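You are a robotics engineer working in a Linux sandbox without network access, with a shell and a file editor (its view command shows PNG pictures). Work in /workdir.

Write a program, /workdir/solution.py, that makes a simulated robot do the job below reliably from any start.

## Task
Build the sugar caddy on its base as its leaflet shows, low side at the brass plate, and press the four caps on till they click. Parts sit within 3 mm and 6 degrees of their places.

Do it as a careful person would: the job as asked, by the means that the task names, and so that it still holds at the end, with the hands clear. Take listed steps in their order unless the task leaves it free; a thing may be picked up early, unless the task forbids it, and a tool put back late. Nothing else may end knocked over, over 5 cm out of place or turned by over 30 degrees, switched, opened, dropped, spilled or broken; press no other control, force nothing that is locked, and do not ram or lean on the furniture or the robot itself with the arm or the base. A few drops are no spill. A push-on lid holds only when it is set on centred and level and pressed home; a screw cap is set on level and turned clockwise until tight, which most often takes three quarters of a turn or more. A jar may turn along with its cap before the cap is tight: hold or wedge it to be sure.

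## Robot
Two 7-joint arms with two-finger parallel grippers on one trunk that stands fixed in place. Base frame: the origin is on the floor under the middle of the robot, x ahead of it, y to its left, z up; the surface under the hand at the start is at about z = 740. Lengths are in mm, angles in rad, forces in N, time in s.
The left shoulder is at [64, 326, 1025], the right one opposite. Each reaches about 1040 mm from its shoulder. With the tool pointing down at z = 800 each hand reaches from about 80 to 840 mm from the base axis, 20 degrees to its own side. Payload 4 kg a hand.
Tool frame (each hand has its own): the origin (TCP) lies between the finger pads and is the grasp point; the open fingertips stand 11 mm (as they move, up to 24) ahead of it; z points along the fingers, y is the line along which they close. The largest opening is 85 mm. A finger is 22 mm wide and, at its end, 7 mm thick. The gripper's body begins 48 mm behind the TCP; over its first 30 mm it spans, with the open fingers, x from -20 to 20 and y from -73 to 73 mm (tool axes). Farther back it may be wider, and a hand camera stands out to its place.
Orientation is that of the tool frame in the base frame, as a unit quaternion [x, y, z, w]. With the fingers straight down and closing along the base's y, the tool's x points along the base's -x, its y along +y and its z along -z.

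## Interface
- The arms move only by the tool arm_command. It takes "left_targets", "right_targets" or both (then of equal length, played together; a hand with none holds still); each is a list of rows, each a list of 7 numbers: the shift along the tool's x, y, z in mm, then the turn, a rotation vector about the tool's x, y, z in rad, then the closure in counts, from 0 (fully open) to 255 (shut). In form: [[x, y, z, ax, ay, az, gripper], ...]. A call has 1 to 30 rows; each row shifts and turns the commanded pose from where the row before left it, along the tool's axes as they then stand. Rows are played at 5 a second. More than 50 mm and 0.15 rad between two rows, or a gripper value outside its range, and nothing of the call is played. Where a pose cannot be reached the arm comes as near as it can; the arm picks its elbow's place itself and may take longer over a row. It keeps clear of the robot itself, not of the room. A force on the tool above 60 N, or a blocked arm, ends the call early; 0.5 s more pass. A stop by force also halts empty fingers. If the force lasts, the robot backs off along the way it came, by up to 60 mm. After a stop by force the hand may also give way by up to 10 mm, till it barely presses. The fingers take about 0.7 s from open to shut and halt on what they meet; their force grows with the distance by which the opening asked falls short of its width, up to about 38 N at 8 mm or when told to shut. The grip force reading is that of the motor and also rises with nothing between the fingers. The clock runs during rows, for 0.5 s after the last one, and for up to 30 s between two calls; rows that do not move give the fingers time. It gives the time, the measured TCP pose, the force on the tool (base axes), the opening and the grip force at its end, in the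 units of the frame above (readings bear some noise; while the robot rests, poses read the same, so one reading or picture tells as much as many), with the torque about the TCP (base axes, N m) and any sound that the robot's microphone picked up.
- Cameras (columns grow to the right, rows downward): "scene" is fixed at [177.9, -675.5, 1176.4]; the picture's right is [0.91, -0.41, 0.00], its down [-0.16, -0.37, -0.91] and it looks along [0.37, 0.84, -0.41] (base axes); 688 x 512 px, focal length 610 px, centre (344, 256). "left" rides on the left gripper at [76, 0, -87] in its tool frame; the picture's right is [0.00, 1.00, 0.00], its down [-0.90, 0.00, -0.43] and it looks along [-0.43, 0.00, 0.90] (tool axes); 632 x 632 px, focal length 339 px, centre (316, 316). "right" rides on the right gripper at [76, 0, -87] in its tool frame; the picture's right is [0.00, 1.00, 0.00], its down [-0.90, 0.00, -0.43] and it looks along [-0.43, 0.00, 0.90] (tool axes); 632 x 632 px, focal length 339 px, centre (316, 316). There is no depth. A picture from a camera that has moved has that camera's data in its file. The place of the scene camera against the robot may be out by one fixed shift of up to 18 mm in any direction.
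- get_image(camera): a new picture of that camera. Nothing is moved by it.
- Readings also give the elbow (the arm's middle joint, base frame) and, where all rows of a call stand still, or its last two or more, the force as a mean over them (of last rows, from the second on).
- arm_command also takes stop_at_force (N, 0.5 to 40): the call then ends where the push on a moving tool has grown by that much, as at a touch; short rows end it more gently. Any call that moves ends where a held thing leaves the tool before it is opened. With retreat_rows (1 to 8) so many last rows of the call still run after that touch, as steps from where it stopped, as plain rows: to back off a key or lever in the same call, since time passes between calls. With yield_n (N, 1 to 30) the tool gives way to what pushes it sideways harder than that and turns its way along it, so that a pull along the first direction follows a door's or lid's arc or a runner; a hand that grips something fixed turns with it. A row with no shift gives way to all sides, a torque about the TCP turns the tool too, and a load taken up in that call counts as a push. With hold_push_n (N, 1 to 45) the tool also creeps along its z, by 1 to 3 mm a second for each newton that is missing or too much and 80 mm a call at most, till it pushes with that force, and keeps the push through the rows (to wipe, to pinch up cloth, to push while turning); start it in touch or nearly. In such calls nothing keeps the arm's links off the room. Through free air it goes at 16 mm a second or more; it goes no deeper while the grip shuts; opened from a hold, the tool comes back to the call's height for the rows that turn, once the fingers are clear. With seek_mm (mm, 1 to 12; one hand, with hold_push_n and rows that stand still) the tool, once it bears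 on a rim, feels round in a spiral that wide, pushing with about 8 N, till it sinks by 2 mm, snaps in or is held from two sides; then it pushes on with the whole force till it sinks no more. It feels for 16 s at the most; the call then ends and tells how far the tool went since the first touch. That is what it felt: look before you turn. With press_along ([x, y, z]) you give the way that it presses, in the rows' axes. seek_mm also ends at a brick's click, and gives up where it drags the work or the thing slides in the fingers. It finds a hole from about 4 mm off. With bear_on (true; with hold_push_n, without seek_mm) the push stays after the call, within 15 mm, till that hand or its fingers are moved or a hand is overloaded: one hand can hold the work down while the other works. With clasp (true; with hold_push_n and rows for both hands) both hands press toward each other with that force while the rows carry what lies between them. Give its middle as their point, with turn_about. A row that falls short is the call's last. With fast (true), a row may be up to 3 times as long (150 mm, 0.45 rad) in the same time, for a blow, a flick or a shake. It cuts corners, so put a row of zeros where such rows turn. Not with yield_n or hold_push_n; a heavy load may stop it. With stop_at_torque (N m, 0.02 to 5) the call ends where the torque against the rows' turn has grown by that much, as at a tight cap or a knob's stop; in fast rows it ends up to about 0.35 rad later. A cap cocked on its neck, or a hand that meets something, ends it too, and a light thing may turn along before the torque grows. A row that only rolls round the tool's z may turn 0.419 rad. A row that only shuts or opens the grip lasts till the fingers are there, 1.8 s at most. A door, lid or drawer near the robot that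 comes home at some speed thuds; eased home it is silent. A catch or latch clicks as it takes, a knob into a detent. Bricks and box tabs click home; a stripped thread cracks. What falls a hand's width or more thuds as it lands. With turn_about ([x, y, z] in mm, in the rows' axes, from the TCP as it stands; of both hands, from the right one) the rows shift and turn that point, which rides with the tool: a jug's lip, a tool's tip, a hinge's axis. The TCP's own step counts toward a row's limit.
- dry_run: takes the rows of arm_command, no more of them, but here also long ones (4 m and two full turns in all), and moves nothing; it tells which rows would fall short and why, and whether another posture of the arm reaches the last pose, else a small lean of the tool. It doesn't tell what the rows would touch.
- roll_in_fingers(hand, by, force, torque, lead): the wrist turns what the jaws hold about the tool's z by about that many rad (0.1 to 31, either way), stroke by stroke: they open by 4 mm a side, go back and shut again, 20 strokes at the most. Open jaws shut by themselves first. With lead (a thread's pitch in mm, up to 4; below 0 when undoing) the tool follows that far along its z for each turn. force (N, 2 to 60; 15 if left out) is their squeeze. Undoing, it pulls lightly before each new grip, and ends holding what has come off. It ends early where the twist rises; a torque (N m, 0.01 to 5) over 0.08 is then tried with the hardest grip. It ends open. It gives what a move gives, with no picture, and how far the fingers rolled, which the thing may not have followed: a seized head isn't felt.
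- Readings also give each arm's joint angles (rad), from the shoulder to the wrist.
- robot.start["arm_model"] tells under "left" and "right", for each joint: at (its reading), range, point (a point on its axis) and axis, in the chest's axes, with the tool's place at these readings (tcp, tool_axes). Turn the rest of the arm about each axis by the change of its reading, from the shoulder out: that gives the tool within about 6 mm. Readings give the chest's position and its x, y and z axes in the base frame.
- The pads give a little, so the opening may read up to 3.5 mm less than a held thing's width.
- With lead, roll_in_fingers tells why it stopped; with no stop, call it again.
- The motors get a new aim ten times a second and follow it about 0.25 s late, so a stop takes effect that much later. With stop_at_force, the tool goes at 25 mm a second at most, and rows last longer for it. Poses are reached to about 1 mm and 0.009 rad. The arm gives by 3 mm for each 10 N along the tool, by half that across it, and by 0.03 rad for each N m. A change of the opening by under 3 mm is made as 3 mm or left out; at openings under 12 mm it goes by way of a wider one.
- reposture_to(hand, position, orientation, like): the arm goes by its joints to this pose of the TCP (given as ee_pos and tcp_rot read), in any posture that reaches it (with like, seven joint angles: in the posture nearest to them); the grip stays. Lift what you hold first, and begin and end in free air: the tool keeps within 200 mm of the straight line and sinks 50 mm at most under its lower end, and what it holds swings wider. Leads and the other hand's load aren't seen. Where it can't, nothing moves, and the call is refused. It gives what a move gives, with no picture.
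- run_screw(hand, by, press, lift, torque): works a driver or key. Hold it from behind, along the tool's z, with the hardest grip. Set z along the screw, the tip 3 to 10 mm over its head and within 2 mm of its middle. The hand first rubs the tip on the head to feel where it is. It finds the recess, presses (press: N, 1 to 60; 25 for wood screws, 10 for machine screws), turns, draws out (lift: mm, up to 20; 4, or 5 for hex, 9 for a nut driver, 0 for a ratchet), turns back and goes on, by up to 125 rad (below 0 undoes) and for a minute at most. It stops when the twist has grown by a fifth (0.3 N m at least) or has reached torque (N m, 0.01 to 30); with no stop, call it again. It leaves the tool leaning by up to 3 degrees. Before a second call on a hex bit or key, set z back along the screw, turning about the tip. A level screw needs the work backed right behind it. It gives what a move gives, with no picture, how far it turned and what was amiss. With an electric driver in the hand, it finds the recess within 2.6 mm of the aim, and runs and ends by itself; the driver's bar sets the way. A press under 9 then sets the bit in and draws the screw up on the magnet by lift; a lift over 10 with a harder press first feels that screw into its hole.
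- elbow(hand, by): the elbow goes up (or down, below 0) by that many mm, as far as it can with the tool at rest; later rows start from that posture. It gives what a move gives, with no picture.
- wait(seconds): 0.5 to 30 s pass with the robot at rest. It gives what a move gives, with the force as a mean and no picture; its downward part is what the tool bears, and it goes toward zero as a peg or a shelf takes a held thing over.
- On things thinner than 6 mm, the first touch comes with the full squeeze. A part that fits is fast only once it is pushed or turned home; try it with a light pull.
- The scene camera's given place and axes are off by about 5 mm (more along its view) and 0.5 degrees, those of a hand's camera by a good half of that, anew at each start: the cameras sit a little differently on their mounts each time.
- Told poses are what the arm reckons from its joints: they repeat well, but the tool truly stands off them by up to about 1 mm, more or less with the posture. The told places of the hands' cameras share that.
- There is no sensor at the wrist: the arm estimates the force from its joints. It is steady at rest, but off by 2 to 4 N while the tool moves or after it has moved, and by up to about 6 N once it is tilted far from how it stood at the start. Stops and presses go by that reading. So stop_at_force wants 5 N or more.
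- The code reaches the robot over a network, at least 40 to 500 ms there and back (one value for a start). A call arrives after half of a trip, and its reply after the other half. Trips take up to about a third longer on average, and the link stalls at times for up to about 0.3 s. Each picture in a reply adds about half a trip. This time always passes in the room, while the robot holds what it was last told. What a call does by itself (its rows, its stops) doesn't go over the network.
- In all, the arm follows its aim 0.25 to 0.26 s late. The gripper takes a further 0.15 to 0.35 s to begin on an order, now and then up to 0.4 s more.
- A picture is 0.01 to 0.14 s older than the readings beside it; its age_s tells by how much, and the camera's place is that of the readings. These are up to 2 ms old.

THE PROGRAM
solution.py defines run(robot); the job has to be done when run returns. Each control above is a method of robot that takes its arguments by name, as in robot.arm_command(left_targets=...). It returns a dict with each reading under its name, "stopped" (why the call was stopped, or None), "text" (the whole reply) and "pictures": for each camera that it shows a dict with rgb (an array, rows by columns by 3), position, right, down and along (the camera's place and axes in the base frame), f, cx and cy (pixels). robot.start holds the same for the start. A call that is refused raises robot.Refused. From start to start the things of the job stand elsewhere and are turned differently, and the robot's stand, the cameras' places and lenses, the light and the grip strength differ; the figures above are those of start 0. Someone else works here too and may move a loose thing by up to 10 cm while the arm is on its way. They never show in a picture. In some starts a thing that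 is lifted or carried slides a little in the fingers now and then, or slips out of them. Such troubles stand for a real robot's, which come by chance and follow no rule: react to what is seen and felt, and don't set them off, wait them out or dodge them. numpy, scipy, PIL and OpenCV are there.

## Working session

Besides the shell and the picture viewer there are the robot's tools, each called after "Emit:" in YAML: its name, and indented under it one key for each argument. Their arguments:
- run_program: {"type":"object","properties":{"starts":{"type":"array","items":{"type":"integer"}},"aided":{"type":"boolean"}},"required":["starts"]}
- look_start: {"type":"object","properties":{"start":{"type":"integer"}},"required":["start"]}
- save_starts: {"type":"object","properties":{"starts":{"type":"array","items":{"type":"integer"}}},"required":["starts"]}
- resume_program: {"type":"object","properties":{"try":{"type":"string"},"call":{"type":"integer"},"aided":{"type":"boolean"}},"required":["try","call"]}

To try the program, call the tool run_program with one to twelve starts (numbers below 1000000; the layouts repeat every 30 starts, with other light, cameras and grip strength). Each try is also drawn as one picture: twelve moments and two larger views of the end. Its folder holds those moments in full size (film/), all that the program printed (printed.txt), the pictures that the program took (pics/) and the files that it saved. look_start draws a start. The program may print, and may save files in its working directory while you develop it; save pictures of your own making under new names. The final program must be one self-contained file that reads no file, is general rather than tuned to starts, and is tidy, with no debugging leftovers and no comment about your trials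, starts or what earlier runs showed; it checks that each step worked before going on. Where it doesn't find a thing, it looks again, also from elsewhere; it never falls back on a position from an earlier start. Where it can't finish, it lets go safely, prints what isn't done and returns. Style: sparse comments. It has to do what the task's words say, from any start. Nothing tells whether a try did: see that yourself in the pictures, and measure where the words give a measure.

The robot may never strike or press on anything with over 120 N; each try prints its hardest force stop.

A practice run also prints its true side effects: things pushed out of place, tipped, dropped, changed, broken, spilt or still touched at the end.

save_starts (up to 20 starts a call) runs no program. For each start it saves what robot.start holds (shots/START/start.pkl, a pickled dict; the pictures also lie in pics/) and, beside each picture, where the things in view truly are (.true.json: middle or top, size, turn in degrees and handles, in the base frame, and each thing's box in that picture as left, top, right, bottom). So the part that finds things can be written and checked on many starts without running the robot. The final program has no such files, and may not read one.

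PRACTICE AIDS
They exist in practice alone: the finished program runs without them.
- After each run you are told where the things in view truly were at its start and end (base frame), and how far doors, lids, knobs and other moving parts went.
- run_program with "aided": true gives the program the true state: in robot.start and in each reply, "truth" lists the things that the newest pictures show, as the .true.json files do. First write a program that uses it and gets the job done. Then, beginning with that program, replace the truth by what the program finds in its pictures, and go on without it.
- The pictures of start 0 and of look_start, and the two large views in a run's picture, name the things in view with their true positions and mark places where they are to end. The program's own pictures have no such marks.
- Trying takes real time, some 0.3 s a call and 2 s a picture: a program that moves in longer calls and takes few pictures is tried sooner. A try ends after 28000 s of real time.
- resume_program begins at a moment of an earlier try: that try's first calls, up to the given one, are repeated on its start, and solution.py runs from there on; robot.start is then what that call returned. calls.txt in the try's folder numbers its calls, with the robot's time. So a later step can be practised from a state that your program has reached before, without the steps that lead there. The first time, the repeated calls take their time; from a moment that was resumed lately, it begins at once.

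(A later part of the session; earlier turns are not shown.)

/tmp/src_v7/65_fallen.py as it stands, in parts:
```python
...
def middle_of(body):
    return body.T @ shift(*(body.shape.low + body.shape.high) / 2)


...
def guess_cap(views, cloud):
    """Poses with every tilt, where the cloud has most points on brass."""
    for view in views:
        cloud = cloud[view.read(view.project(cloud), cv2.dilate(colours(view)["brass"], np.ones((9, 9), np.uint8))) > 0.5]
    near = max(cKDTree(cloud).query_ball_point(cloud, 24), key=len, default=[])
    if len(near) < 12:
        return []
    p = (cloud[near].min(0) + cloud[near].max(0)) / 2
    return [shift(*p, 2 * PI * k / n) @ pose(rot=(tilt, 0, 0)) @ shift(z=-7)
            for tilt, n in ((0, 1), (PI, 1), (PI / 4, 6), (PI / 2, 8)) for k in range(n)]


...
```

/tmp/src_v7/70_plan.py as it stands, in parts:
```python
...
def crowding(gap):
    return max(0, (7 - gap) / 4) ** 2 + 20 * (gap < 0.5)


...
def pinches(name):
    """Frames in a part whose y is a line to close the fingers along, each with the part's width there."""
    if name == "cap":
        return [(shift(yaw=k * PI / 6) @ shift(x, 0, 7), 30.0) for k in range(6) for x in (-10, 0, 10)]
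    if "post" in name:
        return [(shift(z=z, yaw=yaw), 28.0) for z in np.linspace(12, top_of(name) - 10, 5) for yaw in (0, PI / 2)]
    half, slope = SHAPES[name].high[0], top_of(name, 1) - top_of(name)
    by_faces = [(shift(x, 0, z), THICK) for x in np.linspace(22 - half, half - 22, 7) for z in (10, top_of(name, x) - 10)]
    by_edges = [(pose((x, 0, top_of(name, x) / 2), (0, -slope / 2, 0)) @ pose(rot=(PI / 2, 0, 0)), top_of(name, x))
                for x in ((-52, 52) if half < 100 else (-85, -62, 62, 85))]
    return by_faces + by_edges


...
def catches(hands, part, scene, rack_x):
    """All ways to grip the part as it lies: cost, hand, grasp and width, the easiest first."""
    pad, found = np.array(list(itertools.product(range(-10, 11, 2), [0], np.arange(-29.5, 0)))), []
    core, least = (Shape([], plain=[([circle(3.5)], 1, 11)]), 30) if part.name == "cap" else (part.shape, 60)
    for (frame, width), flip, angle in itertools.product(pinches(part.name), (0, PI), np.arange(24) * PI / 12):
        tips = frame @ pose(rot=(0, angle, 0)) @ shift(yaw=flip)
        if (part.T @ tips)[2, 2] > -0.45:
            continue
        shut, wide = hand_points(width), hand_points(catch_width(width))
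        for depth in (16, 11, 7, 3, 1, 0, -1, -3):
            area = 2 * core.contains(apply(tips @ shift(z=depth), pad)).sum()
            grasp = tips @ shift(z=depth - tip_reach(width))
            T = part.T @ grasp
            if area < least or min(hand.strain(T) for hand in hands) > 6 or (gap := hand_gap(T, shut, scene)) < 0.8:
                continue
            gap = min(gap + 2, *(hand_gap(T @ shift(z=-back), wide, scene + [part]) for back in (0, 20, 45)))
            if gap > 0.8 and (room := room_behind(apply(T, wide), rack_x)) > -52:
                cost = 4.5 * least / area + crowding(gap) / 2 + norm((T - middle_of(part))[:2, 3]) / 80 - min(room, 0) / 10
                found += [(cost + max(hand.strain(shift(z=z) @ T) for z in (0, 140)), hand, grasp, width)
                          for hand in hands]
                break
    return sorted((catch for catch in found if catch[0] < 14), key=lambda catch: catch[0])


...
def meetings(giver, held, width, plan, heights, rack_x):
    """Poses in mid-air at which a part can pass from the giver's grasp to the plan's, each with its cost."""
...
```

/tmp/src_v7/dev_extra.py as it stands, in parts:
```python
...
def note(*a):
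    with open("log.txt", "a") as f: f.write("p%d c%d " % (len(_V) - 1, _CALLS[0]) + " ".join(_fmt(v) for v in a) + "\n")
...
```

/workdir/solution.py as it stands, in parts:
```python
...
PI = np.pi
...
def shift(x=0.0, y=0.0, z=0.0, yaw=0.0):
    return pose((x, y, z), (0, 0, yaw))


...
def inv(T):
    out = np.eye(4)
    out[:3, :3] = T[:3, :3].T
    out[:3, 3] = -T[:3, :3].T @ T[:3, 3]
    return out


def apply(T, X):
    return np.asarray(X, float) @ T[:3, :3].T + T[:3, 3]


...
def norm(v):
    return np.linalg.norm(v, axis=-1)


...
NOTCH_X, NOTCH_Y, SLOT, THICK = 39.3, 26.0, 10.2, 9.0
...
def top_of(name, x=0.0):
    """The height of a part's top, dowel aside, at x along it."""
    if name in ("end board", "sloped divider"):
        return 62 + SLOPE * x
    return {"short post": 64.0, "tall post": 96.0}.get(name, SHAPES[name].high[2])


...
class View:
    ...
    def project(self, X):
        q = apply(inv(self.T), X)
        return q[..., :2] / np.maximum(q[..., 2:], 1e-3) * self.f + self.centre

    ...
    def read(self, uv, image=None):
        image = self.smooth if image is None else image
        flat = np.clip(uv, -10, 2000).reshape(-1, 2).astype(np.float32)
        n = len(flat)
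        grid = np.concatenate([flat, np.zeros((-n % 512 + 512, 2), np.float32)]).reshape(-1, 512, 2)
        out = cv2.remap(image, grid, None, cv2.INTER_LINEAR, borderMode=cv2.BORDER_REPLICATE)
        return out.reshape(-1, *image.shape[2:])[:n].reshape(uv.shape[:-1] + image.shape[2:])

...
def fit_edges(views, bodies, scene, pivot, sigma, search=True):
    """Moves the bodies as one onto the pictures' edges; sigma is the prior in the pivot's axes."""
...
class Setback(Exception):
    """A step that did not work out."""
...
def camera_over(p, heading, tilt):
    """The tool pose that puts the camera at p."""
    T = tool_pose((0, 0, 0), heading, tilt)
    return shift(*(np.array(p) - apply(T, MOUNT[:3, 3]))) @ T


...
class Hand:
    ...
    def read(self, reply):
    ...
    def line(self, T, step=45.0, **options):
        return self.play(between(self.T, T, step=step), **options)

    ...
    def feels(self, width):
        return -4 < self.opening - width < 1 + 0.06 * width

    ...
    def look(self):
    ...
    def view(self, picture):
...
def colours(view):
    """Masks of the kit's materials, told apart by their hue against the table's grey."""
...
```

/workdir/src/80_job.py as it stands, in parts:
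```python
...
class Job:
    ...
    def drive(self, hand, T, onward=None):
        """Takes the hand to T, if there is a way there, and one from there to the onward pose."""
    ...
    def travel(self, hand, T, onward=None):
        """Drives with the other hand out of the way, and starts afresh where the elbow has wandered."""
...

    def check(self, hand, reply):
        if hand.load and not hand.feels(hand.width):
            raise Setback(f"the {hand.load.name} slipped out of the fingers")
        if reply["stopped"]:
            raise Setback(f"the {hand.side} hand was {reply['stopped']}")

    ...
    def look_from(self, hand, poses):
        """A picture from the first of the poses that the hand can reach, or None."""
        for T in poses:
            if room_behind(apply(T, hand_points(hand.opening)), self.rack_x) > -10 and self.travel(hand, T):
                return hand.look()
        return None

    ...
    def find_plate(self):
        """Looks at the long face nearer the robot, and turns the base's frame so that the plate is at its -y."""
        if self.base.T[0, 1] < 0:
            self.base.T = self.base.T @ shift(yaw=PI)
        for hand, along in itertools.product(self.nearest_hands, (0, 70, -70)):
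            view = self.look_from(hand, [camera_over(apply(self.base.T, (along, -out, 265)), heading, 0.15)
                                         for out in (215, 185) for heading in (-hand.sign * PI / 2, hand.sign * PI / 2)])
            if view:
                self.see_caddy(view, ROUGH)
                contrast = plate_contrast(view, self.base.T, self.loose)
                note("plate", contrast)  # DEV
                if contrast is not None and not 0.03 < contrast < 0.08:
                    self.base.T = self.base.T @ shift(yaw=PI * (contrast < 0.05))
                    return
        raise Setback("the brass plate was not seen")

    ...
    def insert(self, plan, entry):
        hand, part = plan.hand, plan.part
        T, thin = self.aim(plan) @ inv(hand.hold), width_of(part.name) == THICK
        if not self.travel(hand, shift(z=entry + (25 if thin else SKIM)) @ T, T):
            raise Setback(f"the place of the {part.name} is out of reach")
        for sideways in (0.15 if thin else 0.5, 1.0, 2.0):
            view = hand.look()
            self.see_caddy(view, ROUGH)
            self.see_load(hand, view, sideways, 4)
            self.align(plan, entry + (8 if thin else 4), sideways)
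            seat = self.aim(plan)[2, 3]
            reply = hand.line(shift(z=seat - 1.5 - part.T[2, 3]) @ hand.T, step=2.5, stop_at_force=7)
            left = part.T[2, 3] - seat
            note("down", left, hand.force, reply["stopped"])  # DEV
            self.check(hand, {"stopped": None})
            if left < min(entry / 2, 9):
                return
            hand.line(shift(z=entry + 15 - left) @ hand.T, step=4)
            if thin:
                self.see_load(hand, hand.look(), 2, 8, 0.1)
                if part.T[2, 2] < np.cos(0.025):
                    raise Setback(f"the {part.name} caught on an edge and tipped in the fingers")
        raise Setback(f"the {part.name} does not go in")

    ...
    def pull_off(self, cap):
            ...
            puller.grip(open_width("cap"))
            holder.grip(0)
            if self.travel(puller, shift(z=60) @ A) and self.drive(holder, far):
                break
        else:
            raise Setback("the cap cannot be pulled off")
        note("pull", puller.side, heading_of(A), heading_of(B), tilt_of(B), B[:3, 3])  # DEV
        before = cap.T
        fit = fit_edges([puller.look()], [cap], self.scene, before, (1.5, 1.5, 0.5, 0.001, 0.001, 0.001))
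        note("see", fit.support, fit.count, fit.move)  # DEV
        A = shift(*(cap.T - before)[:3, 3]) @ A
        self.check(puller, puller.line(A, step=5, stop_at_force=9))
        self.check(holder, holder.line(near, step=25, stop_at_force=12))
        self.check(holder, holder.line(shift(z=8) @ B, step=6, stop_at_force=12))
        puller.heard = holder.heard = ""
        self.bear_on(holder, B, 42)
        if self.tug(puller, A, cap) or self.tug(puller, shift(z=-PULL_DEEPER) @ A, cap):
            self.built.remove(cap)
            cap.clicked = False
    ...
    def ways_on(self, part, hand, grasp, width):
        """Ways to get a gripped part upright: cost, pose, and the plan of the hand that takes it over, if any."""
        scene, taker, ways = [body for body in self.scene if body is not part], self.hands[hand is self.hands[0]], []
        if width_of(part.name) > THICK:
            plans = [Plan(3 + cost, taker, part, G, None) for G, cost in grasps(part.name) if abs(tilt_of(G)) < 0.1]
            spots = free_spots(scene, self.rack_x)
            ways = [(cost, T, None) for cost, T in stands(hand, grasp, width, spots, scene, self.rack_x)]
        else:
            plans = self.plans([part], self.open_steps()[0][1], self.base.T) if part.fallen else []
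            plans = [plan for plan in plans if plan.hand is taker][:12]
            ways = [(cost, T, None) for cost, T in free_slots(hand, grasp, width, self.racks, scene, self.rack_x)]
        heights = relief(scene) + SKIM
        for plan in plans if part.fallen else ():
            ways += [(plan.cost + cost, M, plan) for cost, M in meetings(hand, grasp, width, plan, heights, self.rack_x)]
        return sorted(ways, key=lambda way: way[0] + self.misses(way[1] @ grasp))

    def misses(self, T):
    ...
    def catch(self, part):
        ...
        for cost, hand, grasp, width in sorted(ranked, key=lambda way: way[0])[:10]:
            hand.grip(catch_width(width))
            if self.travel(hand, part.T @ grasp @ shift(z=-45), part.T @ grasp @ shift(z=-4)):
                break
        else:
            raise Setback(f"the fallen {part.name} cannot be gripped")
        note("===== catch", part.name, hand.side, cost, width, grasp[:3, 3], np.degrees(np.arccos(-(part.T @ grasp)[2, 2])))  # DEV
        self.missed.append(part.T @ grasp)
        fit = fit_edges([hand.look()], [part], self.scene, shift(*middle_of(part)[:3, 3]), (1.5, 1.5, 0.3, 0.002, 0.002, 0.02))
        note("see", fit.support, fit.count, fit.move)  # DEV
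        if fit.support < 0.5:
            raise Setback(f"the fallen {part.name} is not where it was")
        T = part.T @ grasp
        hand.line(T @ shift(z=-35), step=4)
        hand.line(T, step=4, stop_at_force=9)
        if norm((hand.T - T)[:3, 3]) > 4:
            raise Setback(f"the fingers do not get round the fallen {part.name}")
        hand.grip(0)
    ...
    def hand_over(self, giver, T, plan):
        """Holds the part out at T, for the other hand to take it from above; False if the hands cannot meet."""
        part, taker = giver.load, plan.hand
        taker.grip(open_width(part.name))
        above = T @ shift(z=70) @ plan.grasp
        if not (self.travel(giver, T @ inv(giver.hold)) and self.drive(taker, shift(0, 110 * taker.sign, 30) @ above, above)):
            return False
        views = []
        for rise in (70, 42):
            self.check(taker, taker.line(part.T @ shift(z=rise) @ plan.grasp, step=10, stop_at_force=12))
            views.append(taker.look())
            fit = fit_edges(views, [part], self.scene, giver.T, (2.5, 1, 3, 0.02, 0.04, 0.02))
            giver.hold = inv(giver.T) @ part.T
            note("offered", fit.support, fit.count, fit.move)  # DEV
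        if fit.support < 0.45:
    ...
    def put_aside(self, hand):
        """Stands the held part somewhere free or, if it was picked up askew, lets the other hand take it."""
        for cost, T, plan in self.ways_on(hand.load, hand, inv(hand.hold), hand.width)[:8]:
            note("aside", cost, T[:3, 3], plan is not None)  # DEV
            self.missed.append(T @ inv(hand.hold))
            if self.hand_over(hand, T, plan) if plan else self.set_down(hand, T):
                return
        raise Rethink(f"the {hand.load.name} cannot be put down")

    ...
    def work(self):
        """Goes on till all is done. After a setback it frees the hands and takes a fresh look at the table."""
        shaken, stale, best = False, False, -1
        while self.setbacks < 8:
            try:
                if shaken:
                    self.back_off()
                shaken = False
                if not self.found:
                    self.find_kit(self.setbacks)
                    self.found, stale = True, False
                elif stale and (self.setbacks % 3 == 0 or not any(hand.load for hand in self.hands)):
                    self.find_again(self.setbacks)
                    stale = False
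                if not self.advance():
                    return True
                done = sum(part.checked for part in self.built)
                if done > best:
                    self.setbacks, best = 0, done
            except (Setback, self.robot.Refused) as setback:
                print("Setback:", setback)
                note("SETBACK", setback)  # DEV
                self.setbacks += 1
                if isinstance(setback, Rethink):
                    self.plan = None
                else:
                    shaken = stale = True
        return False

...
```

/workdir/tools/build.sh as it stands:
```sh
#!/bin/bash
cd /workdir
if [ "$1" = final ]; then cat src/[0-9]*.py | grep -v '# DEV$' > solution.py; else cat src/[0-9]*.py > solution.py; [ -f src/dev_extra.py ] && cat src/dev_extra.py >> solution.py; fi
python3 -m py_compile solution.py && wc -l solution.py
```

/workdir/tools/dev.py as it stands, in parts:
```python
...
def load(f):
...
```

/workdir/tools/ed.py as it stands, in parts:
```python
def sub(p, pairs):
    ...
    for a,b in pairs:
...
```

```bash
cd /workdir; cat > /tmp/e.py <<'EOF'
exec(open('tools/ed.py').read())
sub('65_fallen.py',[("""        cloud = cloud[view.read(view.project(cloud), cv2.dilate(colours(view)["brass"], np.ones((9, 9), np.uint8))) > 0.5]
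""","""        brass = cv2.dilate(colours(view)["brass"], np.ones((9, 9), np.uint8))
        cloud = cloud[view.read(view.project(cloud), brass) > 0.5]
""")])
sub('70_plan.py',[("""    by_faces = [(shift(x, 0, z), THICK) for x in np.linspace(22 - half, half - 22, 7) for z in (10, top_of(name, x) - 10)]
""","""    by_faces = [(shift(x, 0, z), THICK) for x in np.linspace(22 - half, half - 22, 7)
                for z in (10, top_of(name, x) - 10)]
"""),
("""                cost = 4.5 * least / area + crowding(gap) / 2 + norm((T - middle_of(part))[:2, 3]) / 80 - min(room, 0) / 10
""","""                lever = norm((T - middle_of(part))[:2, 3])
                cost = 4.5 * least / area + crowding(gap) / 2 + lever / 80 - min(room, 0) / 10
""")])
sub('80_job.py',[("""    def check(self, hand, reply):
        if hand.load and not hand.feels(hand.width):
            raise Setback(f"the {hand.load.name} slipped out of the fingers")
        if reply["stopped"]:
""","""    def check_load(self, hand):
        if hand.load and not hand.feels(hand.width):
            raise Setback(f"the {hand.load.name} slipped out of the fingers")

    def check(self, hand, reply):
        self.check_load(hand)
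        if reply["stopped"]:
"""),
("""            reply = hand.line(shift(z=seat - 1.5 - part.T[2, 3]) @ hand.T, step=2.5, stop_at_force=7)
""","""            hand.line(shift(z=seat - 1.5 - part.T[2, 3]) @ hand.T, step=2.5, stop_at_force=7)
"""),
("""            note("down", left, hand.force, reply["stopped"])  # DEV
            self.check(hand, {"stopped": None})
""","""            note("down", left, hand.force)  # DEV
            self.check_load(hand)
"""),
("""        self.check(hand, {"stopped": None})
""","""        self.check_load(hand)
"""),
("""            view = self.look_from(hand, [camera_over(apply(self.base.T, (along, -out, 265)), heading, 0.15)
                                         for out in (215, 185) for heading in (-hand.sign * PI / 2, hand.sign * PI / 2)])
""","""            view = self.look_from(hand, [camera_over(apply(self.base.T, (along, -out, 265)), way * PI / 2, 0.15)
                                         for out in (215, 185) for way in (-hand.sign, hand.sign)])
"""),
("""        fit = fit_edges([puller.look()], [cap], self.scene, before, (1.5, 1.5, 0.5, 0.001, 0.001, 0.001))
        note("see", fit.support, fit.count, fit.move)  # DEV
""","""        fit_edges([puller.look()], [cap], self.scene, before, (1.5, 1.5, 0.5, 0.001, 0.001, 0.001))
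        note("see", (cap.T - before)[:3, 3])  # DEV
"""),
("""        for cost, T, plan in self.ways_on(hand.load, hand, inv(hand.hold), hand.width)[:8]:
            note("aside", cost, T[:3, 3], plan is not None)  # DEV
""","""        for _, T, plan in self.ways_on(hand.load, hand, inv(hand.hold), hand.width)[:8]:
            note("aside", _, T[:3, 3], plan is not None)  # DEV
"""),
("""            ways += [(plan.cost + cost, M, plan) for cost, M in meetings(hand, grasp, width, plan, heights, self.rack_x)]
""","""            ways += [(plan.cost + cost, M, plan)
                     for cost, M in meetings(hand, grasp, width, plan, heights, self.rack_x)]
"""),
("""        fit = fit_edges([hand.look()], [part], self.scene, shift(*middle_of(part)[:3, 3]), (1.5, 1.5, 0.3, 0.002, 0.002, 0.02))
""","""        pivot = shift(*middle_of(part)[:3, 3])
        fit = fit_edges([hand.look()], [part], self.scene, pivot, (1.5, 1.5, 0.3, 0.002, 0.002, 0.02))
"""),
("""        if not (self.travel(giver, T @ inv(giver.hold)) and self.drive(taker, shift(0, 110 * taker.sign, 30) @ above, above)):
""","""        beside = shift(0, 110 * taker.sign, 30) @ above
        if not (self.travel(giver, T @ inv(giver.hold)) and self.drive(taker, beside, above)):
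"""),
("""            except (Setback, self.robot.Refused) as setback:
                print("Setback:", setback)
                note("SETBACK", setback)  # DEV
""","""            except (Setback, self.robot.Refused, ValueError, IndexError) as setback:
                print("Setback:", setback)
                note("SETBACK", setback, "" if isinstance(setback, Setback) else traceback.format_exc()[-700:])  # DEV
"""),
])
EOF
python3 /tmp/e.py; tools/build.sh final; awk 'length>120{print FILENAME":"NR": "length}' solution.py; tools/brief.sh 046 200 | grep "======\|SETBACK\|fallen\|catch\|aside\|set down\|taken\|gone\|moved" | cut -c1-130
```

```text
2169 solution.py
=========== 046_start23
p39 c141 SETBACK the tall post faces another way
p139 c540 set down [0.32 0.92 -0.03] [0.70 -1.10 2.20]
=========== 046_start24
p127 c488 SETBACK the cap is not where it was
p142 c562 set down [0.92 -0.20 -0.51] [-1.30 0.30 3.10]
=========== 046_start25
p30 c120 SETBACK the tall post slipped out of the fingers
p44 c168 fallen tall post 0.92 [330.24 84.16 763.90] 102.41
p44 c172 ===== catch tall post right 0.77 28.00 [-0.00 -6.18 52.57] 42.61
p45 c177 aside 0.04 [302.00 138.00 740.00] False
p45 c180 set down [-0.92 0.14 -0.15] [1.10 2.70 -0.40]
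p130 c533 aside 9.43 [302.00 -6.00 740.00] False
p130 c539 set down [-0.45 -0.16 19.06] [-0.60 -0.80 1.80]
p133 c557 SETBACK the cap slipped out of the fingers
p142 c601 SETBACK the cap slipped out of the fingers
p156 c647 fallen cap 0.93 [435.87 -155.76 771.73] 0.58
p156 c653 ===== catch cap left 3.30 30.00 [0.00 -0.00 23.00] 0.58
p157 c658 aside 0.39 [302.00 -6.00 740.00] False
p157 c660 SETBACK the cap slipped out of the fingers
p164 c690 SETBACK a cap lies upside down
p164 c696 ===== catch cap left 7.60 30.00 [-8.38 0.00 -11.38] 45.00
p165 c701 aside 4.54 [439.63 4.35 963.33] True
p167 c713 taken 29.70 [1.60 3.00 -0.70] [0.81 0.21 -0.41 | 0.9 -1.1 -0.5]
p168 c717 aside 0.00 [302.00 -6.00 740.00] False
p168 c723 set down [0.10 -0.86 -0.23] [0.30 -0.80 -1.50]
p191 c828 SETBACK the cap slipped out of the fingers
=========== 046_start26
p103 c403 SETBACK the cap slipped out of the fingers
=========== 046_start27
p47 c173 SETBACK the front board slipped out of the fingers
p61 c220 fallen front board 0.91 [405.45 462.29 775.26] 0.08
p107 c391 SETBACK the long divider slipped out of the fingers
p125 c448 fallen long divider 0.90 [402.46 317.53 777.22] 0.04
p140 c504 SETBACK the sloped divider caught on an edge and tipped in the fingers
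p141 c506 aside 2.24 [459.92 -262.10 751.25] False
p142 c511 set down [0.05 -0.13 2.04] [0.10 -0.10 1.50]
p175 c619 SETBACK the sloped divider caught on an edge and tipped in the fingers
p176 c621 aside 2.40 [459.97 -214.10 751.17] False
p177 c626 set down [0.58 0.76 2.32] [0.40 1.10 0.60]
p198 c740 aside 9.36 [284.00 -6.00 740.00] False
p198 c746 set down [0.37 0.17 18.24] [0.30 2.00 1.10]
p200 c754 SETBACK the cap is not where it was
p214 c799 fallen cap 0.94 [229.69 2.93 746.94] 0.21
=========== 046_start28
p29 c112 SETBACK the tall post slipped out of the fingers
p36 c141 SETBACK the tall post faces another way
p137 c551 aside 9.28 [464.00 -204.00 740.00] False
p137 c556 set down [-0.77 -0.12 18.21] [1.10 0.00 -0.40]
p146 c601 SETBACK the cap is not where it was
p160 c688 aside 9.55 [464.00 -204.00 740.00] False
p160 c694 set down [-0.30 -1.09 19.69] [-0.40 -0.50 0.60]
=========== 046_start29
p15 c60 SETBACK the short post slipped out of the fingers
p131 c517 aside 9.41 [338.00 -168.00 740.00] False
p131 c524 set down [-0.84 -0.15 19.17] [0.90 -3.30 -0.10]
p153 c650 aside 9.32 [338.00 -168.00 740.00] False
p153 c655 set down [-0.18 0.52 19.13] [0.30 -1.00 -0.90]
```

```bash
cd /workdir; tools/build.sh; cp -r src /tmp/src_v8
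```

```text
2257 solution.py
```

Emit:
run_program:
  starts: [300,301,302,303,304,305,306,307,308,309,310,311]

```text
start 300: the program ran to its end; ended at 904 s after 549 calls; force stops 0; side effects: none; picture: runs/047_start300/film.png
truly, at the start (base frame, mm): caddy base middle [500.0, 128.0, 750.0], turned -90.0 degrees; short post middle [333.0, 384.0, 776.0], turned 105.0 degrees; short post middle [339.0, -2.0, 776.0], turned 170.0 degrees; tall post middle [639.0, 220.0, 792.0], turned 18.0 degrees; tall post middle [326.0, 97.0, 792.0], turned -170.0 degrees; low front board middle [505.0, 512.0, 775.0], turned 0.0 degrees; tall back board middle [505.0, 416.0, 791.0], turned 0.0 degrees; long divider middle [505.0, 464.0, 777.0], turned 0.0 degrees; long divider middle [505.0, 368.0, 777.0], turned 0.0 degrees; sloped end board middle [560.0, -68.0, 790.0], turned 0.0 degrees; sloped end board middle [560.0, -164.0, 790.0], turned 0.0 degrees; sloped divider middle [560.0, -116.0, 791.0], turned 0.0 degrees; sloped divider middle [560.0, -212.0, 791.0], turned 0.0 degrees; brass post cap middle [391.0, -121.0, 747.0], turned -102.0 degrees; brass post cap middle [364.0, -247.0, 747.0], turned -174.0 degrees; brass post cap middle [410.0, -62.0, 747.0], turned -23.0 degrees
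truly, at the end (base frame, mm): caddy base middle [500.0, 128.0, 750.0], turned -90.0 degrees; short post middle [422.0, 10.0, 784.0], turned 0.0 degrees; short post middle [422.0, 246.0, 784.0], turned -90.0 degrees; tall post middle [579.0, 9.0, 800.0], turned 90.0 degrees; tall post middle [578.0, 246.0, 800.0], turned -180.0 degrees; low front board middle [423.0, 128.0, 783.0], turned -90.0 degrees; tall back board middle [579.0, 128.0, 799.0], turned -90.0 degrees; long divider middle [475.0, 128.0, 785.0], turned -90.0 degrees; long divider middle [527.0, 128.0, 785.0], turned 90.0 degrees; sloped end board middle [501.0, 246.0, 798.0], turned 0.0 degrees; sloped end board middle [501.0, 9.0, 798.0], turned 0.0 degrees; sloped divider middle [501.0, 167.0, 799.0], turned 0.0 degrees; sloped divider middle [501.0, 89.0, 799.0], turned 0.0 degrees; brass post cap middle [422.0, 246.0, 819.0], turned 77.0 degrees; brass post cap middle [422.0, 10.0, 819.0], turned -144.0 degrees; brass post cap middle [579.0, 9.0, 851.0], turned -143.0 degrees

start 301: the program ran to its end; ended at 1042 s after 691 calls; force stops 0; side effects: none; picture: runs/047_start301/film.png
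truly, at the start (base frame, mm): caddy base middle [454.0, 172.0, 750.0], turned -90.0 degrees; short post middle [254.0, -84.0, 776.0], turned -76.0 degrees; short post middle [251.0, 249.0, 776.0], turned -152.0 degrees; tall post middle [261.0, 320.0, 792.0], turned -176.0 degrees; tall post middle [240.0, 127.0, 792.0], turned -82.0 degrees; low front board middle [405.0, 512.0, 775.0], turned 0.0 degrees; tall back board middle [405.0, 416.0, 791.0], turned 0.0 degrees; long divider middle [405.0, 464.0, 777.0], turned 0.0 degrees; long divider middle [405.0, 368.0, 777.0], turned 0.0 degrees; sloped end board middle [460.0, -68.0, 790.0], turned 0.0 degrees; sloped end board middle [460.0, -164.0, 790.0], turned 0.0 degrees; sloped divider middle [460.0, -116.0, 791.0], turned 0.0 degrees; sloped divider middle [460.0, -212.0, 791.0], turned 0.0 degrees; brass post cap middle [302.0, 89.0, 747.0], turned 19.0 degrees; brass post cap middle [319.0, -232.0, 747.0], turned 37.0 degrees; brass post cap middle [269.0, 22.0, 747.0], turned 120.0 degrees
truly, at the end (base frame, mm): caddy base middle [454.0, 172.0, 750.0], turned -90.0 degrees; short post middle [377.0, 291.0, 784.0], turned -90.0 degrees; short post middle [376.0, 54.0, 784.0], turned 0.0 degrees; tall post middle [532.0, 54.0, 800.0], turned 90.0 degrees; tall post middle [533.0, 290.0, 800.0], turned 180.0 degrees; low front board middle [376.0, 172.0, 783.0], turned -90.0 degrees; tall back board middle [533.0, 172.0, 799.0], turned -90.0 degrees; long divider middle [481.0, 172.0, 785.0], turned 90.0 degrees; long divider middle [429.0, 173.0, 785.0], turned 90.0 degrees; sloped end board middle [454.0, 54.0, 798.0], turned 0.0 degrees; sloped end board middle [455.0, 291.0, 798.0], turned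 0.0 degrees; sloped divider middle [455.0, 133.0, 799.0], turned 0.0 degrees; sloped divider middle [455.0, 211.0, 799.0], turned 0.0 degrees; brass post cap middle [377.0, 291.0, 819.0], turned -162.0 degrees; brass post cap middle [376.0, 54.0, 819.0], turned -142.0 degrees; brass post cap middle [532.0, 54.0, 851.0], turned -151.0 degrees
Setback: the sloped divider caught on an edge and tipped in the fingers
Setback: the sloped divider cannot be put down

start 302: the program ran to its end; ended at 933 s after 589 calls; force stops 0; side effects: none; picture: runs/047_start302/film.png
truly, at the start (base frame, mm): caddy base middle [430.0, 100.0, 750.0], turned -90.0 degrees; short post middle [451.0, 270.0, 776.0], turned 86.0 degrees; short post middle [227.0, 3.0, 776.0], turned 40.0 degrees; tall post middle [258.0, 145.0, 792.0], turned 47.0 degrees; tall post middle [477.0, -80.0, 792.0], turned 95.0 degrees; low front board middle [405.0, 462.0, 775.0], turned 0.0 degrees; tall back board middle [405.0, 366.0, 791.0], turned 0.0 degrees; long divider middle [405.0, 414.0, 777.0], turned 0.0 degrees; long divider middle [405.0, 318.0, 777.0], turned 0.0 degrees; sloped end board middle [460.0, -118.0, 790.0], turned 0.0 degrees; sloped end board middle [460.0, -214.0, 790.0], turned 0.0 degrees; sloped divider middle [460.0, -166.0, 791.0], turned 0.0 degrees; sloped divider middle [460.0, -262.0, 791.0], turned 0.0 degrees; brass post cap middle [276.0, -196.0, 747.0], turned -15.0 degrees; brass post cap middle [242.0, -318.0, 747.0], turned -140.0 degrees; brass post cap middle [343.0, -142.0, 747.0], turned -77.0 degrees
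truly, at the end (base frame, mm): caddy base middle [430.0, 100.0, 750.0], turned -90.0 degrees; short post middle [352.0, -18.0, 784.0], turned 0.0 degrees; short post middle [352.0, 218.0, 784.0], turned -91.0 degrees; tall post middle [508.0, -18.0, 800.0], turned 90.0 degrees; tall post middle [508.0, 218.0, 800.0], turned 180.0 degrees; low front board middle [352.0, 100.0, 783.0], turned -90.0 degrees; tall back board middle [509.0, 100.0, 799.0], turned -90.0 degrees; long divider middle [457.0, 100.0, 785.0], turned 90.0 degrees; long divider middle [405.0, 100.0, 785.0], turned -90.0 degrees; sloped end board middle [431.0, 218.0, 798.0], turned 0.0 degrees; sloped end board middle [431.0, -18.0, 798.0], turned 0.0 degrees; sloped divider middle [431.0, 60.0, 799.0], turned 0.0 degrees; sloped divider middle [431.0, 139.0, 799.0], turned 0.0 degrees; brass post cap middle [352.0, 218.0, 819.0], turned 165.0 degrees; brass post cap middle [352.0, -18.0, 819.0], turned -49.0 degrees; brass post cap middle [508.0, 218.0, 851.0], turned -165.0 degrees
Setback: the cap slipped out of the fingers

start 303: the program ran to its end; ended at 1129 s after 795 calls; force stops 0; side effects: none; picture: runs/047_start303/film.png
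truly, at the start (base frame, mm): caddy base middle [604.0, 86.0, 750.0], turned -85.0 degrees; short post middle [480.0, -154.0, 776.0], turned 60.0 degrees; short post middle [392.0, -273.0, 776.0], turned -29.0 degrees; tall post middle [397.0, 244.0, 792.0], turned 46.0 degrees; tall post middle [357.0, -58.0, 792.0], turned 105.0 degrees; low front board middle [555.0, 412.0, 775.0], turned 0.0 degrees; tall back board middle [555.0, 316.0, 791.0], turned 0.0 degrees; long divider middle [555.0, 364.0, 777.0], turned 0.0 degrees; long divider middle [555.0, 268.0, 777.0], turned 0.0 degrees; sloped end board middle [610.0, -168.0, 790.0], turned 0.0 degrees; sloped end board middle [610.0, -264.0, 790.0], turned 0.0 degrees; sloped divider middle [610.0, -216.0, 791.0], turned 0.0 degrees; sloped divider middle [610.0, -312.0, 791.0], turned 0.0 degrees; brass post cap middle [413.0, -160.0, 747.0], turned 172.0 degrees; brass post cap middle [452.0, -267.0, 747.0], turned 92.0 degrees; brass post cap middle [553.0, -125.0, 747.0], turned -40.0 degrees
truly, at the end (base frame, mm): caddy base middle [604.0, 86.0, 750.0], turned -85.0 degrees; short post middle [515.0, 196.0, 784.0], turned -85.0 degrees; short post middle [537.0, -39.0, 784.0], turned 5.0 degrees; tall post middle [670.0, 211.0, 800.0], turned -175.0 degrees; tall post middle [693.0, -24.0, 800.0], turned 95.0 degrees; low front board middle [526.0, 79.0, 783.0], turned -84.0 degrees; tall back board middle [682.0, 93.0, 799.0], turned -85.0 degrees; long divider middle [578.0, 83.0, 785.0], turned -85.0 degrees; long divider middle [630.0, 88.0, 785.0], turned -85.0 degrees; sloped end board middle [593.0, 204.0, 798.0], turned 5.0 degrees; sloped end board middle [615.0, -32.0, 798.0], turned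 5.0 degrees; sloped divider middle [601.0, 125.0, 799.0], turned 5.0 degrees; sloped divider middle [608.0, 47.0, 799.0], turned 5.0 degrees; brass post cap middle [515.0, 196.0, 819.0], turned -6.0 degrees; brass post cap middle [537.0, -39.0, 819.0], turned -143.0 degrees; brass post cap middle [670.0, 211.0, 851.0], turned 174.0 degrees
Setback: the short post faces another way
Setback: the sloped divider caught on an edge and tipped in the fingers
Setback: the sloped divider caught on an edge and tipped in the fingers
Setback: the cap is not where it was
Setback: the place of the cap is out of reach

start 304: the program ran to its end; ended at 758 s after 548 calls; force stops 0; side effects: none; picture: runs/047_start304/film.png
truly, at the start (base frame, mm): caddy base middle [487.0, 98.0, 750.0], turned -86.0 degrees; short post middle [324.0, 159.0, 776.0], turned 162.0 degrees; short post middle [294.0, 4.0, 776.0], turned -115.0 degrees; tall post middle [383.0, -101.0, 792.0], turned 75.0 degrees; tall post middle [344.0, -343.0, 792.0], turned 111.0 degrees; low front board middle [455.0, 412.0, 775.0], turned 0.0 degrees; tall back board middle [455.0, 316.0, 791.0], turned 0.0 degrees; long divider middle [455.0, 364.0, 777.0], turned 0.0 degrees; long divider middle [455.0, 268.0, 777.0], turned 0.0 degrees; sloped end board middle [510.0, -168.0, 790.0], turned 0.0 degrees; sloped end board middle [510.0, -264.0, 790.0], turned 0.0 degrees; sloped divider middle [510.0, -216.0, 791.0], turned 0.0 degrees; sloped divider middle [510.0, -312.0, 791.0], turned 0.0 degrees; brass post cap middle [286.0, -82.0, 747.0], turned 5.0 degrees; brass post cap middle [288.0, -254.0, 747.0], turned -85.0 degrees; brass post cap middle [456.0, -94.0,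 747.0], turned -59.0 degrees
truly, at the end (base frame, mm): caddy base middle [487.0, 98.0, 750.0], turned -86.0 degrees; short post middle [401.0, 209.0, 784.0], turned -86.0 degrees; short post middle [419.0, -26.0, 784.0], turned 4.0 degrees; tall post middle [574.0, -14.0, 800.0], turned 94.0 degrees; tall post middle [556.0, 222.0, 800.0], turned -176.0 degrees; low front board middle [409.0, 92.0, 783.0], turned -86.0 degrees; tall back board middle [566.0, 104.0, 799.0], turned -86.0 degrees; long divider middle [462.0, 96.0, 785.0], turned -86.0 degrees; long divider middle [514.0, 99.0, 785.0], turned 94.0 degrees; sloped end board middle [497.0, -20.0, 798.0], turned 5.0 degrees; sloped end board middle [479.0, 216.0, 798.0], turned 5.0 degrees; sloped divider middle [491.0, 59.0, 799.0], turned 5.0 degrees; sloped divider middle [485.0, 137.0, 799.0], turned 5.0 degrees; brass post cap middle [401.0, 209.0, 819.0], turned -170.0 degrees; brass post cap middle [419.0, -26.0, 819.0], turned -80.0 degrees; brass post cap middle [574.0, -14.0, 851.0], turned 35.0 degrees

start 305: the program ran to its end; ended at 1080 s after 759 calls; force stops 0; side effects: none; picture: runs/047_start305/film.png
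truly, at the start (base frame, mm): caddy base middle [453.0, 27.0, 750.0], turned 84.0 degrees; short post middle [254.0, 305.0, 776.0], turned 4.0 degrees; short post middle [268.0, -86.0, 776.0], turned 79.0 degrees; tall post middle [301.0, 453.0, 792.0], turned -101.0 degrees; tall post middle [239.0, 68.0, 792.0], turned -121.0 degrees; low front board middle [405.0, 412.0, 775.0], turned 0.0 degrees; tall back board middle [405.0, 316.0, 791.0], turned 0.0 degrees; long divider middle [405.0, 364.0, 777.0], turned 0.0 degrees; long divider middle [405.0, 268.0, 777.0], turned 0.0 degrees; sloped end board middle [460.0, -168.0, 790.0], turned 0.0 degrees; sloped end board middle [460.0, -264.0, 790.0], turned 0.0 degrees; sloped divider middle [460.0, -216.0, 791.0], turned 0.0 degrees; sloped divider middle [460.0, -312.0, 791.0], turned 0.0 degrees; brass post cap middle [234.0, -169.0, 747.0], turned -118.0 degrees; brass post cap middle [320.0, -161.0, 747.0], turned -132.0 degrees; brass post cap middle [240.0, -306.0, 747.0], turned 104.0 degrees
truly, at the end (base frame, mm): caddy base middle [453.0, 27.0, 750.0], turned 84.0 degrees; short post middle [542.0, 137.0, 784.0], turned 174.0 degrees; short post middle [519.0, -98.0, 784.0], turned 84.0 degrees; tall post middle [364.0, -83.0, 800.0], turned -6.0 degrees; tall post middle [387.0, 152.0, 800.0], turned -96.0 degrees; low front board middle [531.0, 19.0, 783.0], turned 84.0 degrees; tall back board middle [375.0, 35.0, 799.0], turned -96.0 degrees; long divider middle [478.0, 25.0, 785.0], turned 84.0 degrees; long divider middle [427.0, 30.0, 785.0], turned 84.0 degrees; sloped end board middle [464.0, 145.0, 798.0], turned 174.0 degrees; sloped end board middle [441.0, -91.0, 798.0], turned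 175.0 degrees; sloped divider middle [456.0, 66.0, 799.0], turned 174.0 degrees; sloped divider middle [448.0, -12.0, 799.0], turned 174.0 degrees; brass post cap middle [519.0, -98.0, 819.0], turned 152.0 degrees; brass post cap middle [542.0, 137.0, 819.0], turned -18.0 degrees; brass post cap middle [364.0, -83.0, 851.0], turned -138.0 degrees
Setback: the tall post faces another way
Setback: the end board slipped out of the fingers
Setback: the cap slipped out of the fingers

start 306: the program ran to its end; ended at 815 s after 551 calls; force stops 0; side effects: none; picture: runs/047_start306/film.png
truly, at the start (base frame, mm): caddy base middle [505.0, -12.0, 750.0], turned -91.0 degrees; short post middle [497.0, -210.0, 776.0], turned 7.0 degrees; short post middle [288.0, 211.0, 776.0], turned -127.0 degrees; tall post middle [309.0, 74.0, 792.0], turned 157.0 degrees; tall post middle [418.0, -193.0, 792.0], turned 140.0 degrees; low front board middle [455.0, 312.0, 775.0], turned 0.0 degrees; tall back board middle [455.0, 216.0, 791.0], turned 0.0 degrees; long divider middle [455.0, 264.0, 777.0], turned 0.0 degrees; long divider middle [455.0, 168.0, 777.0], turned 0.0 degrees; sloped end board middle [510.0, -268.0, 790.0], turned 0.0 degrees; sloped end board middle [510.0, -364.0, 790.0], turned 0.0 degrees; sloped divider middle [510.0, -316.0, 791.0], turned 0.0 degrees; sloped divider middle [510.0, -412.0, 791.0], turned 0.0 degrees; brass post cap middle [291.0, -187.0, 747.0], turned -24.0 degrees; brass post cap middle [272.0, -253.0, 747.0], turned -153.0 degrees; brass post cap middle [364.0, -250.0, 747.0], turned -86.0 degrees
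truly, at the end (base frame, mm): caddy base middle [505.0, -13.0, 750.0], turned -91.0 degrees; short post middle [430.0, 107.0, 784.0], turned -91.0 degrees; short post middle [424.0, -129.0, 784.0], turned -2.0 degrees; tall post middle [586.0, 103.0, 800.0], turned 179.0 degrees; tall post middle [580.0, -132.0, 800.0], turned 89.0 degrees; low front board middle [427.0, -11.0, 783.0], turned -91.0 degrees; tall back board middle [584.0, -14.0, 799.0], turned 89.0 degrees; long divider middle [480.0, -13.0, 785.0], turned 89.0 degrees; long divider middle [532.0, -14.0, 785.0], turned -91.0 degrees; sloped end board middle [503.0, -131.0, 798.0], turned -1.0 degrees; sloped end board middle [508.0, 105.0, 798.0], turned -1.0 degrees; sloped divider middle [505.0, -52.0, 799.0], turned -1.0 degrees; sloped divider middle [507.0, 26.0, 799.0], turned -1.0 degrees; brass post cap middle [424.0, -129.0, 819.0], turned -25.0 degrees; brass post cap middle [430.0, 107.0, 819.0], turned 26.0 degrees; brass post cap middle [586.0, 103.0, 851.0], turned 93.0 degrees

start 307: the program ran to its end; ended at 1515 s after 1088 calls; force stops 0; side effects: none; picture: runs/047_start307/film.png
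truly, at the start (base frame, mm): caddy base middle [573.0, 77.0, 750.0], turned 79.0 degrees; short post middle [450.0, 272.0, 776.0], turned -26.0 degrees; short post middle [399.0, 65.0, 776.0], turned 69.0 degrees; tall post middle [366.0, 184.0, 792.0], turned 179.0 degrees; tall post middle [417.0, 212.0, 792.0], turned -76.0 degrees; low front board middle [555.0, 462.0, 775.0], turned 0.0 degrees; tall back board middle [555.0, 366.0, 791.0], turned 0.0 degrees; long divider middle [555.0, 414.0, 777.0], turned 0.0 degrees; long divider middle [555.0, 318.0, 777.0], turned 0.0 degrees; sloped end board middle [610.0, -118.0, 790.0], turned 0.0 degrees; sloped end board middle [610.0, -214.0, 790.0], turned 0.0 degrees; sloped divider middle [610.0, -166.0, 791.0], turned 0.0 degrees; sloped divider middle [610.0, -262.0, 791.0], turned 0.0 degrees; brass post cap middle [483.0, -132.0, 747.0], turned -166.0 degrees; brass post cap middle [375.0, -200.0, 747.0], turned 38.0 degrees; brass post cap middle [420.0, -131.0, 747.0], turned 155.0 degrees
truly, at the end (base frame, mm): caddy base middle [573.0, 78.0, 750.0], turned 80.0 degrees; short post middle [674.0, 185.0, 796.0], turned 170.0 degrees; short post middle [629.0, -52.0, 784.0], turned 80.0 degrees; tall post middle [516.0, 208.0, 801.0], turned -100.0 degrees; tall post middle [475.0, -24.0, 800.0], turned -10.0 degrees; low front board middle [651.0, 65.0, 783.0], turned -101.0 degrees; tall back board middle [495.0, 92.0, 799.0], turned 80.0 degrees; long divider middle [548.0, 84.0, 787.0], turned 80.0 degrees; long divider middle [599.0, 75.0, 789.0], turned -100.0 degrees; sloped end board middle [594.0, 197.0, 804.0], turned 172.0 degrees; sloped end board middle [552.0, -38.0, 798.0],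 turned 170.0 degrees; sloped divider middle [580.0, 117.0, 803.0], turned 170.0 degrees; sloped divider middle [567.0, 40.0, 801.0], turned 170.0 degrees; brass post cap middle [474.0, -23.0, 851.0], turned -85.0 degrees; brass post cap middle [629.0, -52.0, 819.0], turned 56.0 degrees; brass post cap middle [514.0, 208.0, 852.0], turned -26.0 degrees
Setback: the end board caught on an edge and tipped in the fingers
Setback: the end board caught on an edge and tipped in the fingers
Setback: the end board cannot be put down
Setback: the long divider caught on an edge and tipped in the fingers
Setback: the cap is not where it was
Setback: the cap did not come off
Setback: the top of the short post is out of reach
Setback: the top of the short post is out of reach
Setback: the top of the end board is out of reach

start 308: the program ran to its end; ended at 927 s after 615 calls; force stops 0; side effects: none; picture: runs/047_start308/film.png
truly, at the start (base frame, mm): caddy base middle [493.0, 74.0, 750.0], turned -83.0 degrees; short post middle [277.0, 140.0, 776.0], turned 157.0 degrees; short post middle [265.0, -126.0, 776.0], turned -130.0 degrees; tall post middle [337.0, -29.0, 792.0], turned -152.0 degrees; tall post middle [287.0, 309.0, 792.0], turned 155.0 degrees; low front board middle [455.0, 462.0, 775.0], turned 0.0 degrees; tall back board middle [455.0, 366.0, 791.0], turned 0.0 degrees; long divider middle [455.0, 414.0, 777.0], turned 0.0 degrees; long divider middle [455.0, 318.0, 777.0], turned 0.0 degrees; sloped end board middle [510.0, -118.0, 790.0], turned 0.0 degrees; sloped end board middle [510.0, -214.0, 790.0], turned 0.0 degrees; sloped divider middle [510.0, -166.0, 791.0], turned 0.0 degrees; sloped divider middle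 [510.0, -262.0, 791.0], turned 0.0 degrees; brass post cap middle [267.0, -201.0, 747.0], turned 46.0 degrees; brass post cap middle [328.0, -330.0, 747.0], turned -90.0 degrees; brass post cap middle [360.0, -186.0, 747.0], turned -120.0 degrees
truly, at the end (base frame, mm): caddy base middle [493.0, 74.0, 750.0], turned -83.0 degrees; short post middle [430.0, -52.0, 784.0], turned 7.0 degrees; short post middle [402.0, 183.0, 784.0], turned -83.0 degrees; tall post middle [585.0, -34.0, 800.0], turned 97.0 degrees; tall post middle [557.0, 201.0, 800.0], turned -173.0 degrees; low front board middle [416.0, 66.0, 783.0], turned -83.0 degrees; tall back board middle [571.0, 83.0, 799.0], turned -83.0 degrees; long divider middle [468.0, 71.0, 785.0], turned -83.0 degrees; long divider middle [520.0, 78.0, 785.0], turned 97.0 degrees; sloped end board middle [508.0, -43.0, 798.0], turned 7.0 degrees; sloped end board middle [480.0, 192.0, 798.0], turned 7.0 degrees; sloped divider middle [499.0, 36.0, 799.0], turned 7.0 degrees; sloped divider middle [489.0, 113.0, 799.0], turned 7.0 degrees; brass post cap middle [402.0, 183.0, 819.0], turned -128.0 degrees; brass post cap middle [430.0, -52.0, 819.0], turned -53.0 degrees; brass post cap middle [557.0, 201.0, 851.0], turned 67.0 degrees

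start 309: the program ran to its end; ended at 982 s after 688 calls; force stops 0; side effects: none; picture: runs/047_start309/film.png
truly, at the start (base frame, mm): caddy base middle [484.0, 98.0, 750.0], turned -86.0 degrees; short post middle [290.0, 259.0, 776.0], turned 9.0 degrees; short post middle [301.0, 122.0, 776.0], turned 110.0 degrees; tall post middle [273.0, -110.0, 792.0], turned -82.0 degrees; tall post middle [329.0, 48.0, 792.0], turned 137.0 degrees; low front board middle [455.0, 412.0, 775.0], turned 0.0 degrees; tall back board middle [455.0, 316.0, 791.0], turned 0.0 degrees; long divider middle [455.0, 364.0, 777.0], turned 0.0 degrees; long divider middle [455.0, 268.0, 777.0], turned 0.0 degrees; sloped end board middle [510.0, -168.0, 790.0], turned 0.0 degrees; sloped end board middle [510.0, -264.0, 790.0], turned 0.0 degrees; sloped divider middle [510.0, -216.0, 791.0], turned 0.0 degrees; sloped divider middle [510.0, -312.0, 791.0], turned 0.0 degrees; brass post cap middle [350.0, -177.0, 747.0], turned -1.0 degrees; brass post cap middle [386.0, -102.0, 747.0], turned -155.0 degrees; brass post cap middle [294.0, -244.0, 747.0], turned 141.0 degrees
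truly, at the end (base frame, mm): caddy base middle [484.0, 98.0, 750.0], turned -86.0 degrees; short post middle [415.0, -26.0, 784.0], turned 3.0 degrees; short post middle [397.0, 210.0, 784.0], turned -86.0 degrees; tall post middle [553.0, 222.0, 800.0], turned -176.0 degrees; tall post middle [571.0, -14.0, 800.0], turned 94.0 degrees; low front board middle [407.0, 92.0, 783.0], turned -85.0 degrees; tall back board middle [562.0, 104.0, 799.0], turned -85.0 degrees; long divider middle [282.0, -8.0, 772.0], turned 1.0 degrees; long divider middle [511.0, 99.0, 785.0], turned -86.0 degrees; sloped end board middle [494.0, -20.0, 798.0], turned 4.0 degrees; sloped end board middle [476.0, 216.0, 798.0], turned 4.0 degrees; sloped divider middle [510.0, -216.0, 791.0], turned 0.0 degrees; sloped divider middle [510.0, -312.0, 791.0], turned 0.0 degrees; brass post cap middle [350.0, -177.0, 747.0], turned -1.0 degrees; brass post cap middle [385.0, -111.0, 747.0], turned -154.0 degrees; brass post cap middle [294.0, -244.0, 747.0], turned 141.0 degrees
Setback: the end board slipped out of the fingers
Setback: the long divider slipped out of the fingers
Setback: the long divider caught on an edge and tipped in the fingers
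Setback: the long divider cannot be put down
Setback: the long divider cannot be put down
Setback: the long divider caught on an edge and tipped in the fingers
Setback: the long divider cannot be put down
Setback: the long divider caught on an edge and tipped in the fingers
Setback: the long divider cannot be put down
Not done: 1 x long divider, 2 x sloped divider, 4 x cap

start 310: the program ran to its end; ended at 1060 s after 762 calls; force stops 0; side effects: none; picture: runs/047_start310/film.png
truly, at the start (base frame, mm): caddy base middle [620.0, 21.0, 750.0], turned -87.0 degrees; short post middle [414.0, 146.0, 776.0], turned 155.0 degrees; short post middle [444.0, 92.0, 776.0], turned 39.0 degrees; tall post middle [386.0, 254.0, 792.0], turned -6.0 degrees; tall post middle [691.0, -161.0, 792.0], turned -109.0 degrees; low front board middle [555.0, 362.0, 775.0], turned 0.0 degrees; tall back board middle [555.0, 266.0, 791.0], turned 0.0 degrees; long divider middle [555.0, 314.0, 777.0], turned 0.0 degrees; long divider middle [555.0, 218.0, 777.0], turned 0.0 degrees; sloped end board middle [610.0, -218.0, 790.0], turned 0.0 degrees; sloped end board middle [610.0, -314.0, 790.0], turned 0.0 degrees; sloped divider middle [610.0, -266.0, 791.0], turned 0.0 degrees; sloped divider middle [610.0, -362.0, 791.0], turned 0.0 degrees; brass post cap middle [406.0, -39.0, 747.0], turned 5.0 degrees; brass post cap middle [453.0, -250.0, 747.0], turned -117.0 degrees; brass post cap middle [385.0, -152.0, 747.0], turned 109.0 degrees
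truly, at the end (base frame, mm): caddy base middle [620.0, 20.0, 750.0], turned -87.0 degrees; short post middle [536.0, 134.0, 784.0], turned -86.0 degrees; short post middle [548.0, -101.0, 784.0], turned 2.0 degrees; tall post middle [704.0, -94.0, 800.0], turned 93.0 degrees; tall post middle [692.0, 142.0, 800.0], turned -177.0 degrees; low front board middle [543.0, 17.0, 783.0], turned -87.0 degrees; tall back board middle [699.0, 24.0, 799.0], turned -87.0 degrees; long divider middle [595.0, 19.0, 785.0], turned -87.0 degrees; long divider middle [647.0, 21.0, 785.0], turned -87.0 degrees; sloped end board middle [627.0, -98.0, 798.0], turned 3.0 degrees; sloped end board middle [615.0, 138.0, 798.0], turned 3.0 degrees; sloped divider middle [623.0, -19.0, 799.0], turned 3.0 degrees; sloped divider middle [619.0, 59.0, 799.0], turned 3.0 degrees; brass post cap middle [536.0, 134.0, 819.0], turned -170.0 degrees; brass post cap middle [548.0, -101.0, 819.0], turned 7.0 degrees; brass post cap middle [692.0, 142.0, 851.0], turned 73.0 degrees
Setback: the cap slipped out of the fingers
Setback: the cap slipped out of the fingers

start 311: the program ran to its end; ended at 990 s after 599 calls; force stops 0; side effects: none; picture: runs/047_start311/film.png
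truly, at the start (base frame, mm): caddy base middle [429.0, 118.0, 750.0], turned 75.0 degrees; short post middle [243.0, 29.0, 776.0], turned -102.0 degrees; tall post middle [265.0, 207.0, 792.0], turned -171.0 degrees; tall post middle [230.0, 133.0, 792.0], turned 59.0 degrees; low front board middle [405.0, 462.0, 775.0], turned 0.0 degrees; tall back board middle [405.0, 366.0, 791.0], turned 0.0 degrees; long divider middle [405.0, 414.0, 777.0], turned 0.0 degrees; long divider middle [405.0, 318.0, 777.0], turned 0.0 degrees; sloped end board middle [460.0, -118.0, 790.0], turned 0.0 degrees; sloped end board middle [460.0, -214.0, 790.0], turned 0.0 degrees; sloped divider middle [460.0, -166.0, 791.0], turned 0.0 degrees; sloped divider middle [460.0, -262.0, 791.0], turned 0.0 degrees; brass post cap middle [283.0, -111.0, 747.0], turned -32.0 degrees; brass post cap middle [323.0, -211.0, 747.0], turned -72.0 degrees; subpanel leaflet middle [701.0, -125.0, 873.0], turned 90.0 degrees; caddy leaflet middle [699.0, 355.0, 873.0], turned -89.0 degrees
truly, at the end (base frame, mm): caddy base middle [430.0, 118.0, 750.0], turned 75.0 degrees; short post middle [474.0, -17.0, 784.0], turned 74.0 degrees; short post middle [536.0, 212.0, 784.0], turned 165.0 degrees; tall post middle [324.0, 24.0, 800.0], turned -15.0 degrees; tall post middle [386.0, 253.0, 800.0], turned -105.0 degrees; low front board middle [506.0, 98.0, 783.0], turned 75.0 degrees; tall back board middle [355.0, 139.0, 799.0], turned 75.0 degrees; long divider middle [405.0, 126.0, 785.0], turned 75.0 degrees; long divider middle [455.0, 112.0, 785.0], turned 75.0 degrees; sloped end board middle [462.0, 232.0, 798.0], turned 165.0 degrees; sloped end board middle [399.0, 4.0, 798.0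], turned 165.0 degrees; sloped divider middle [420.0, 81.0, 799.0], turned 165.0 degrees; sloped divider middle [440.0, 156.0, 799.0], turned 165.0 degrees; brass post cap middle [474.0, -17.0, 819.0], turned 84.0 degrees; brass post cap middle [536.0, 212.0, 819.0], turned -82.0 degrees; brass post cap middle [386.0, 253.0, 851.0], turned -140.0 degrees
```

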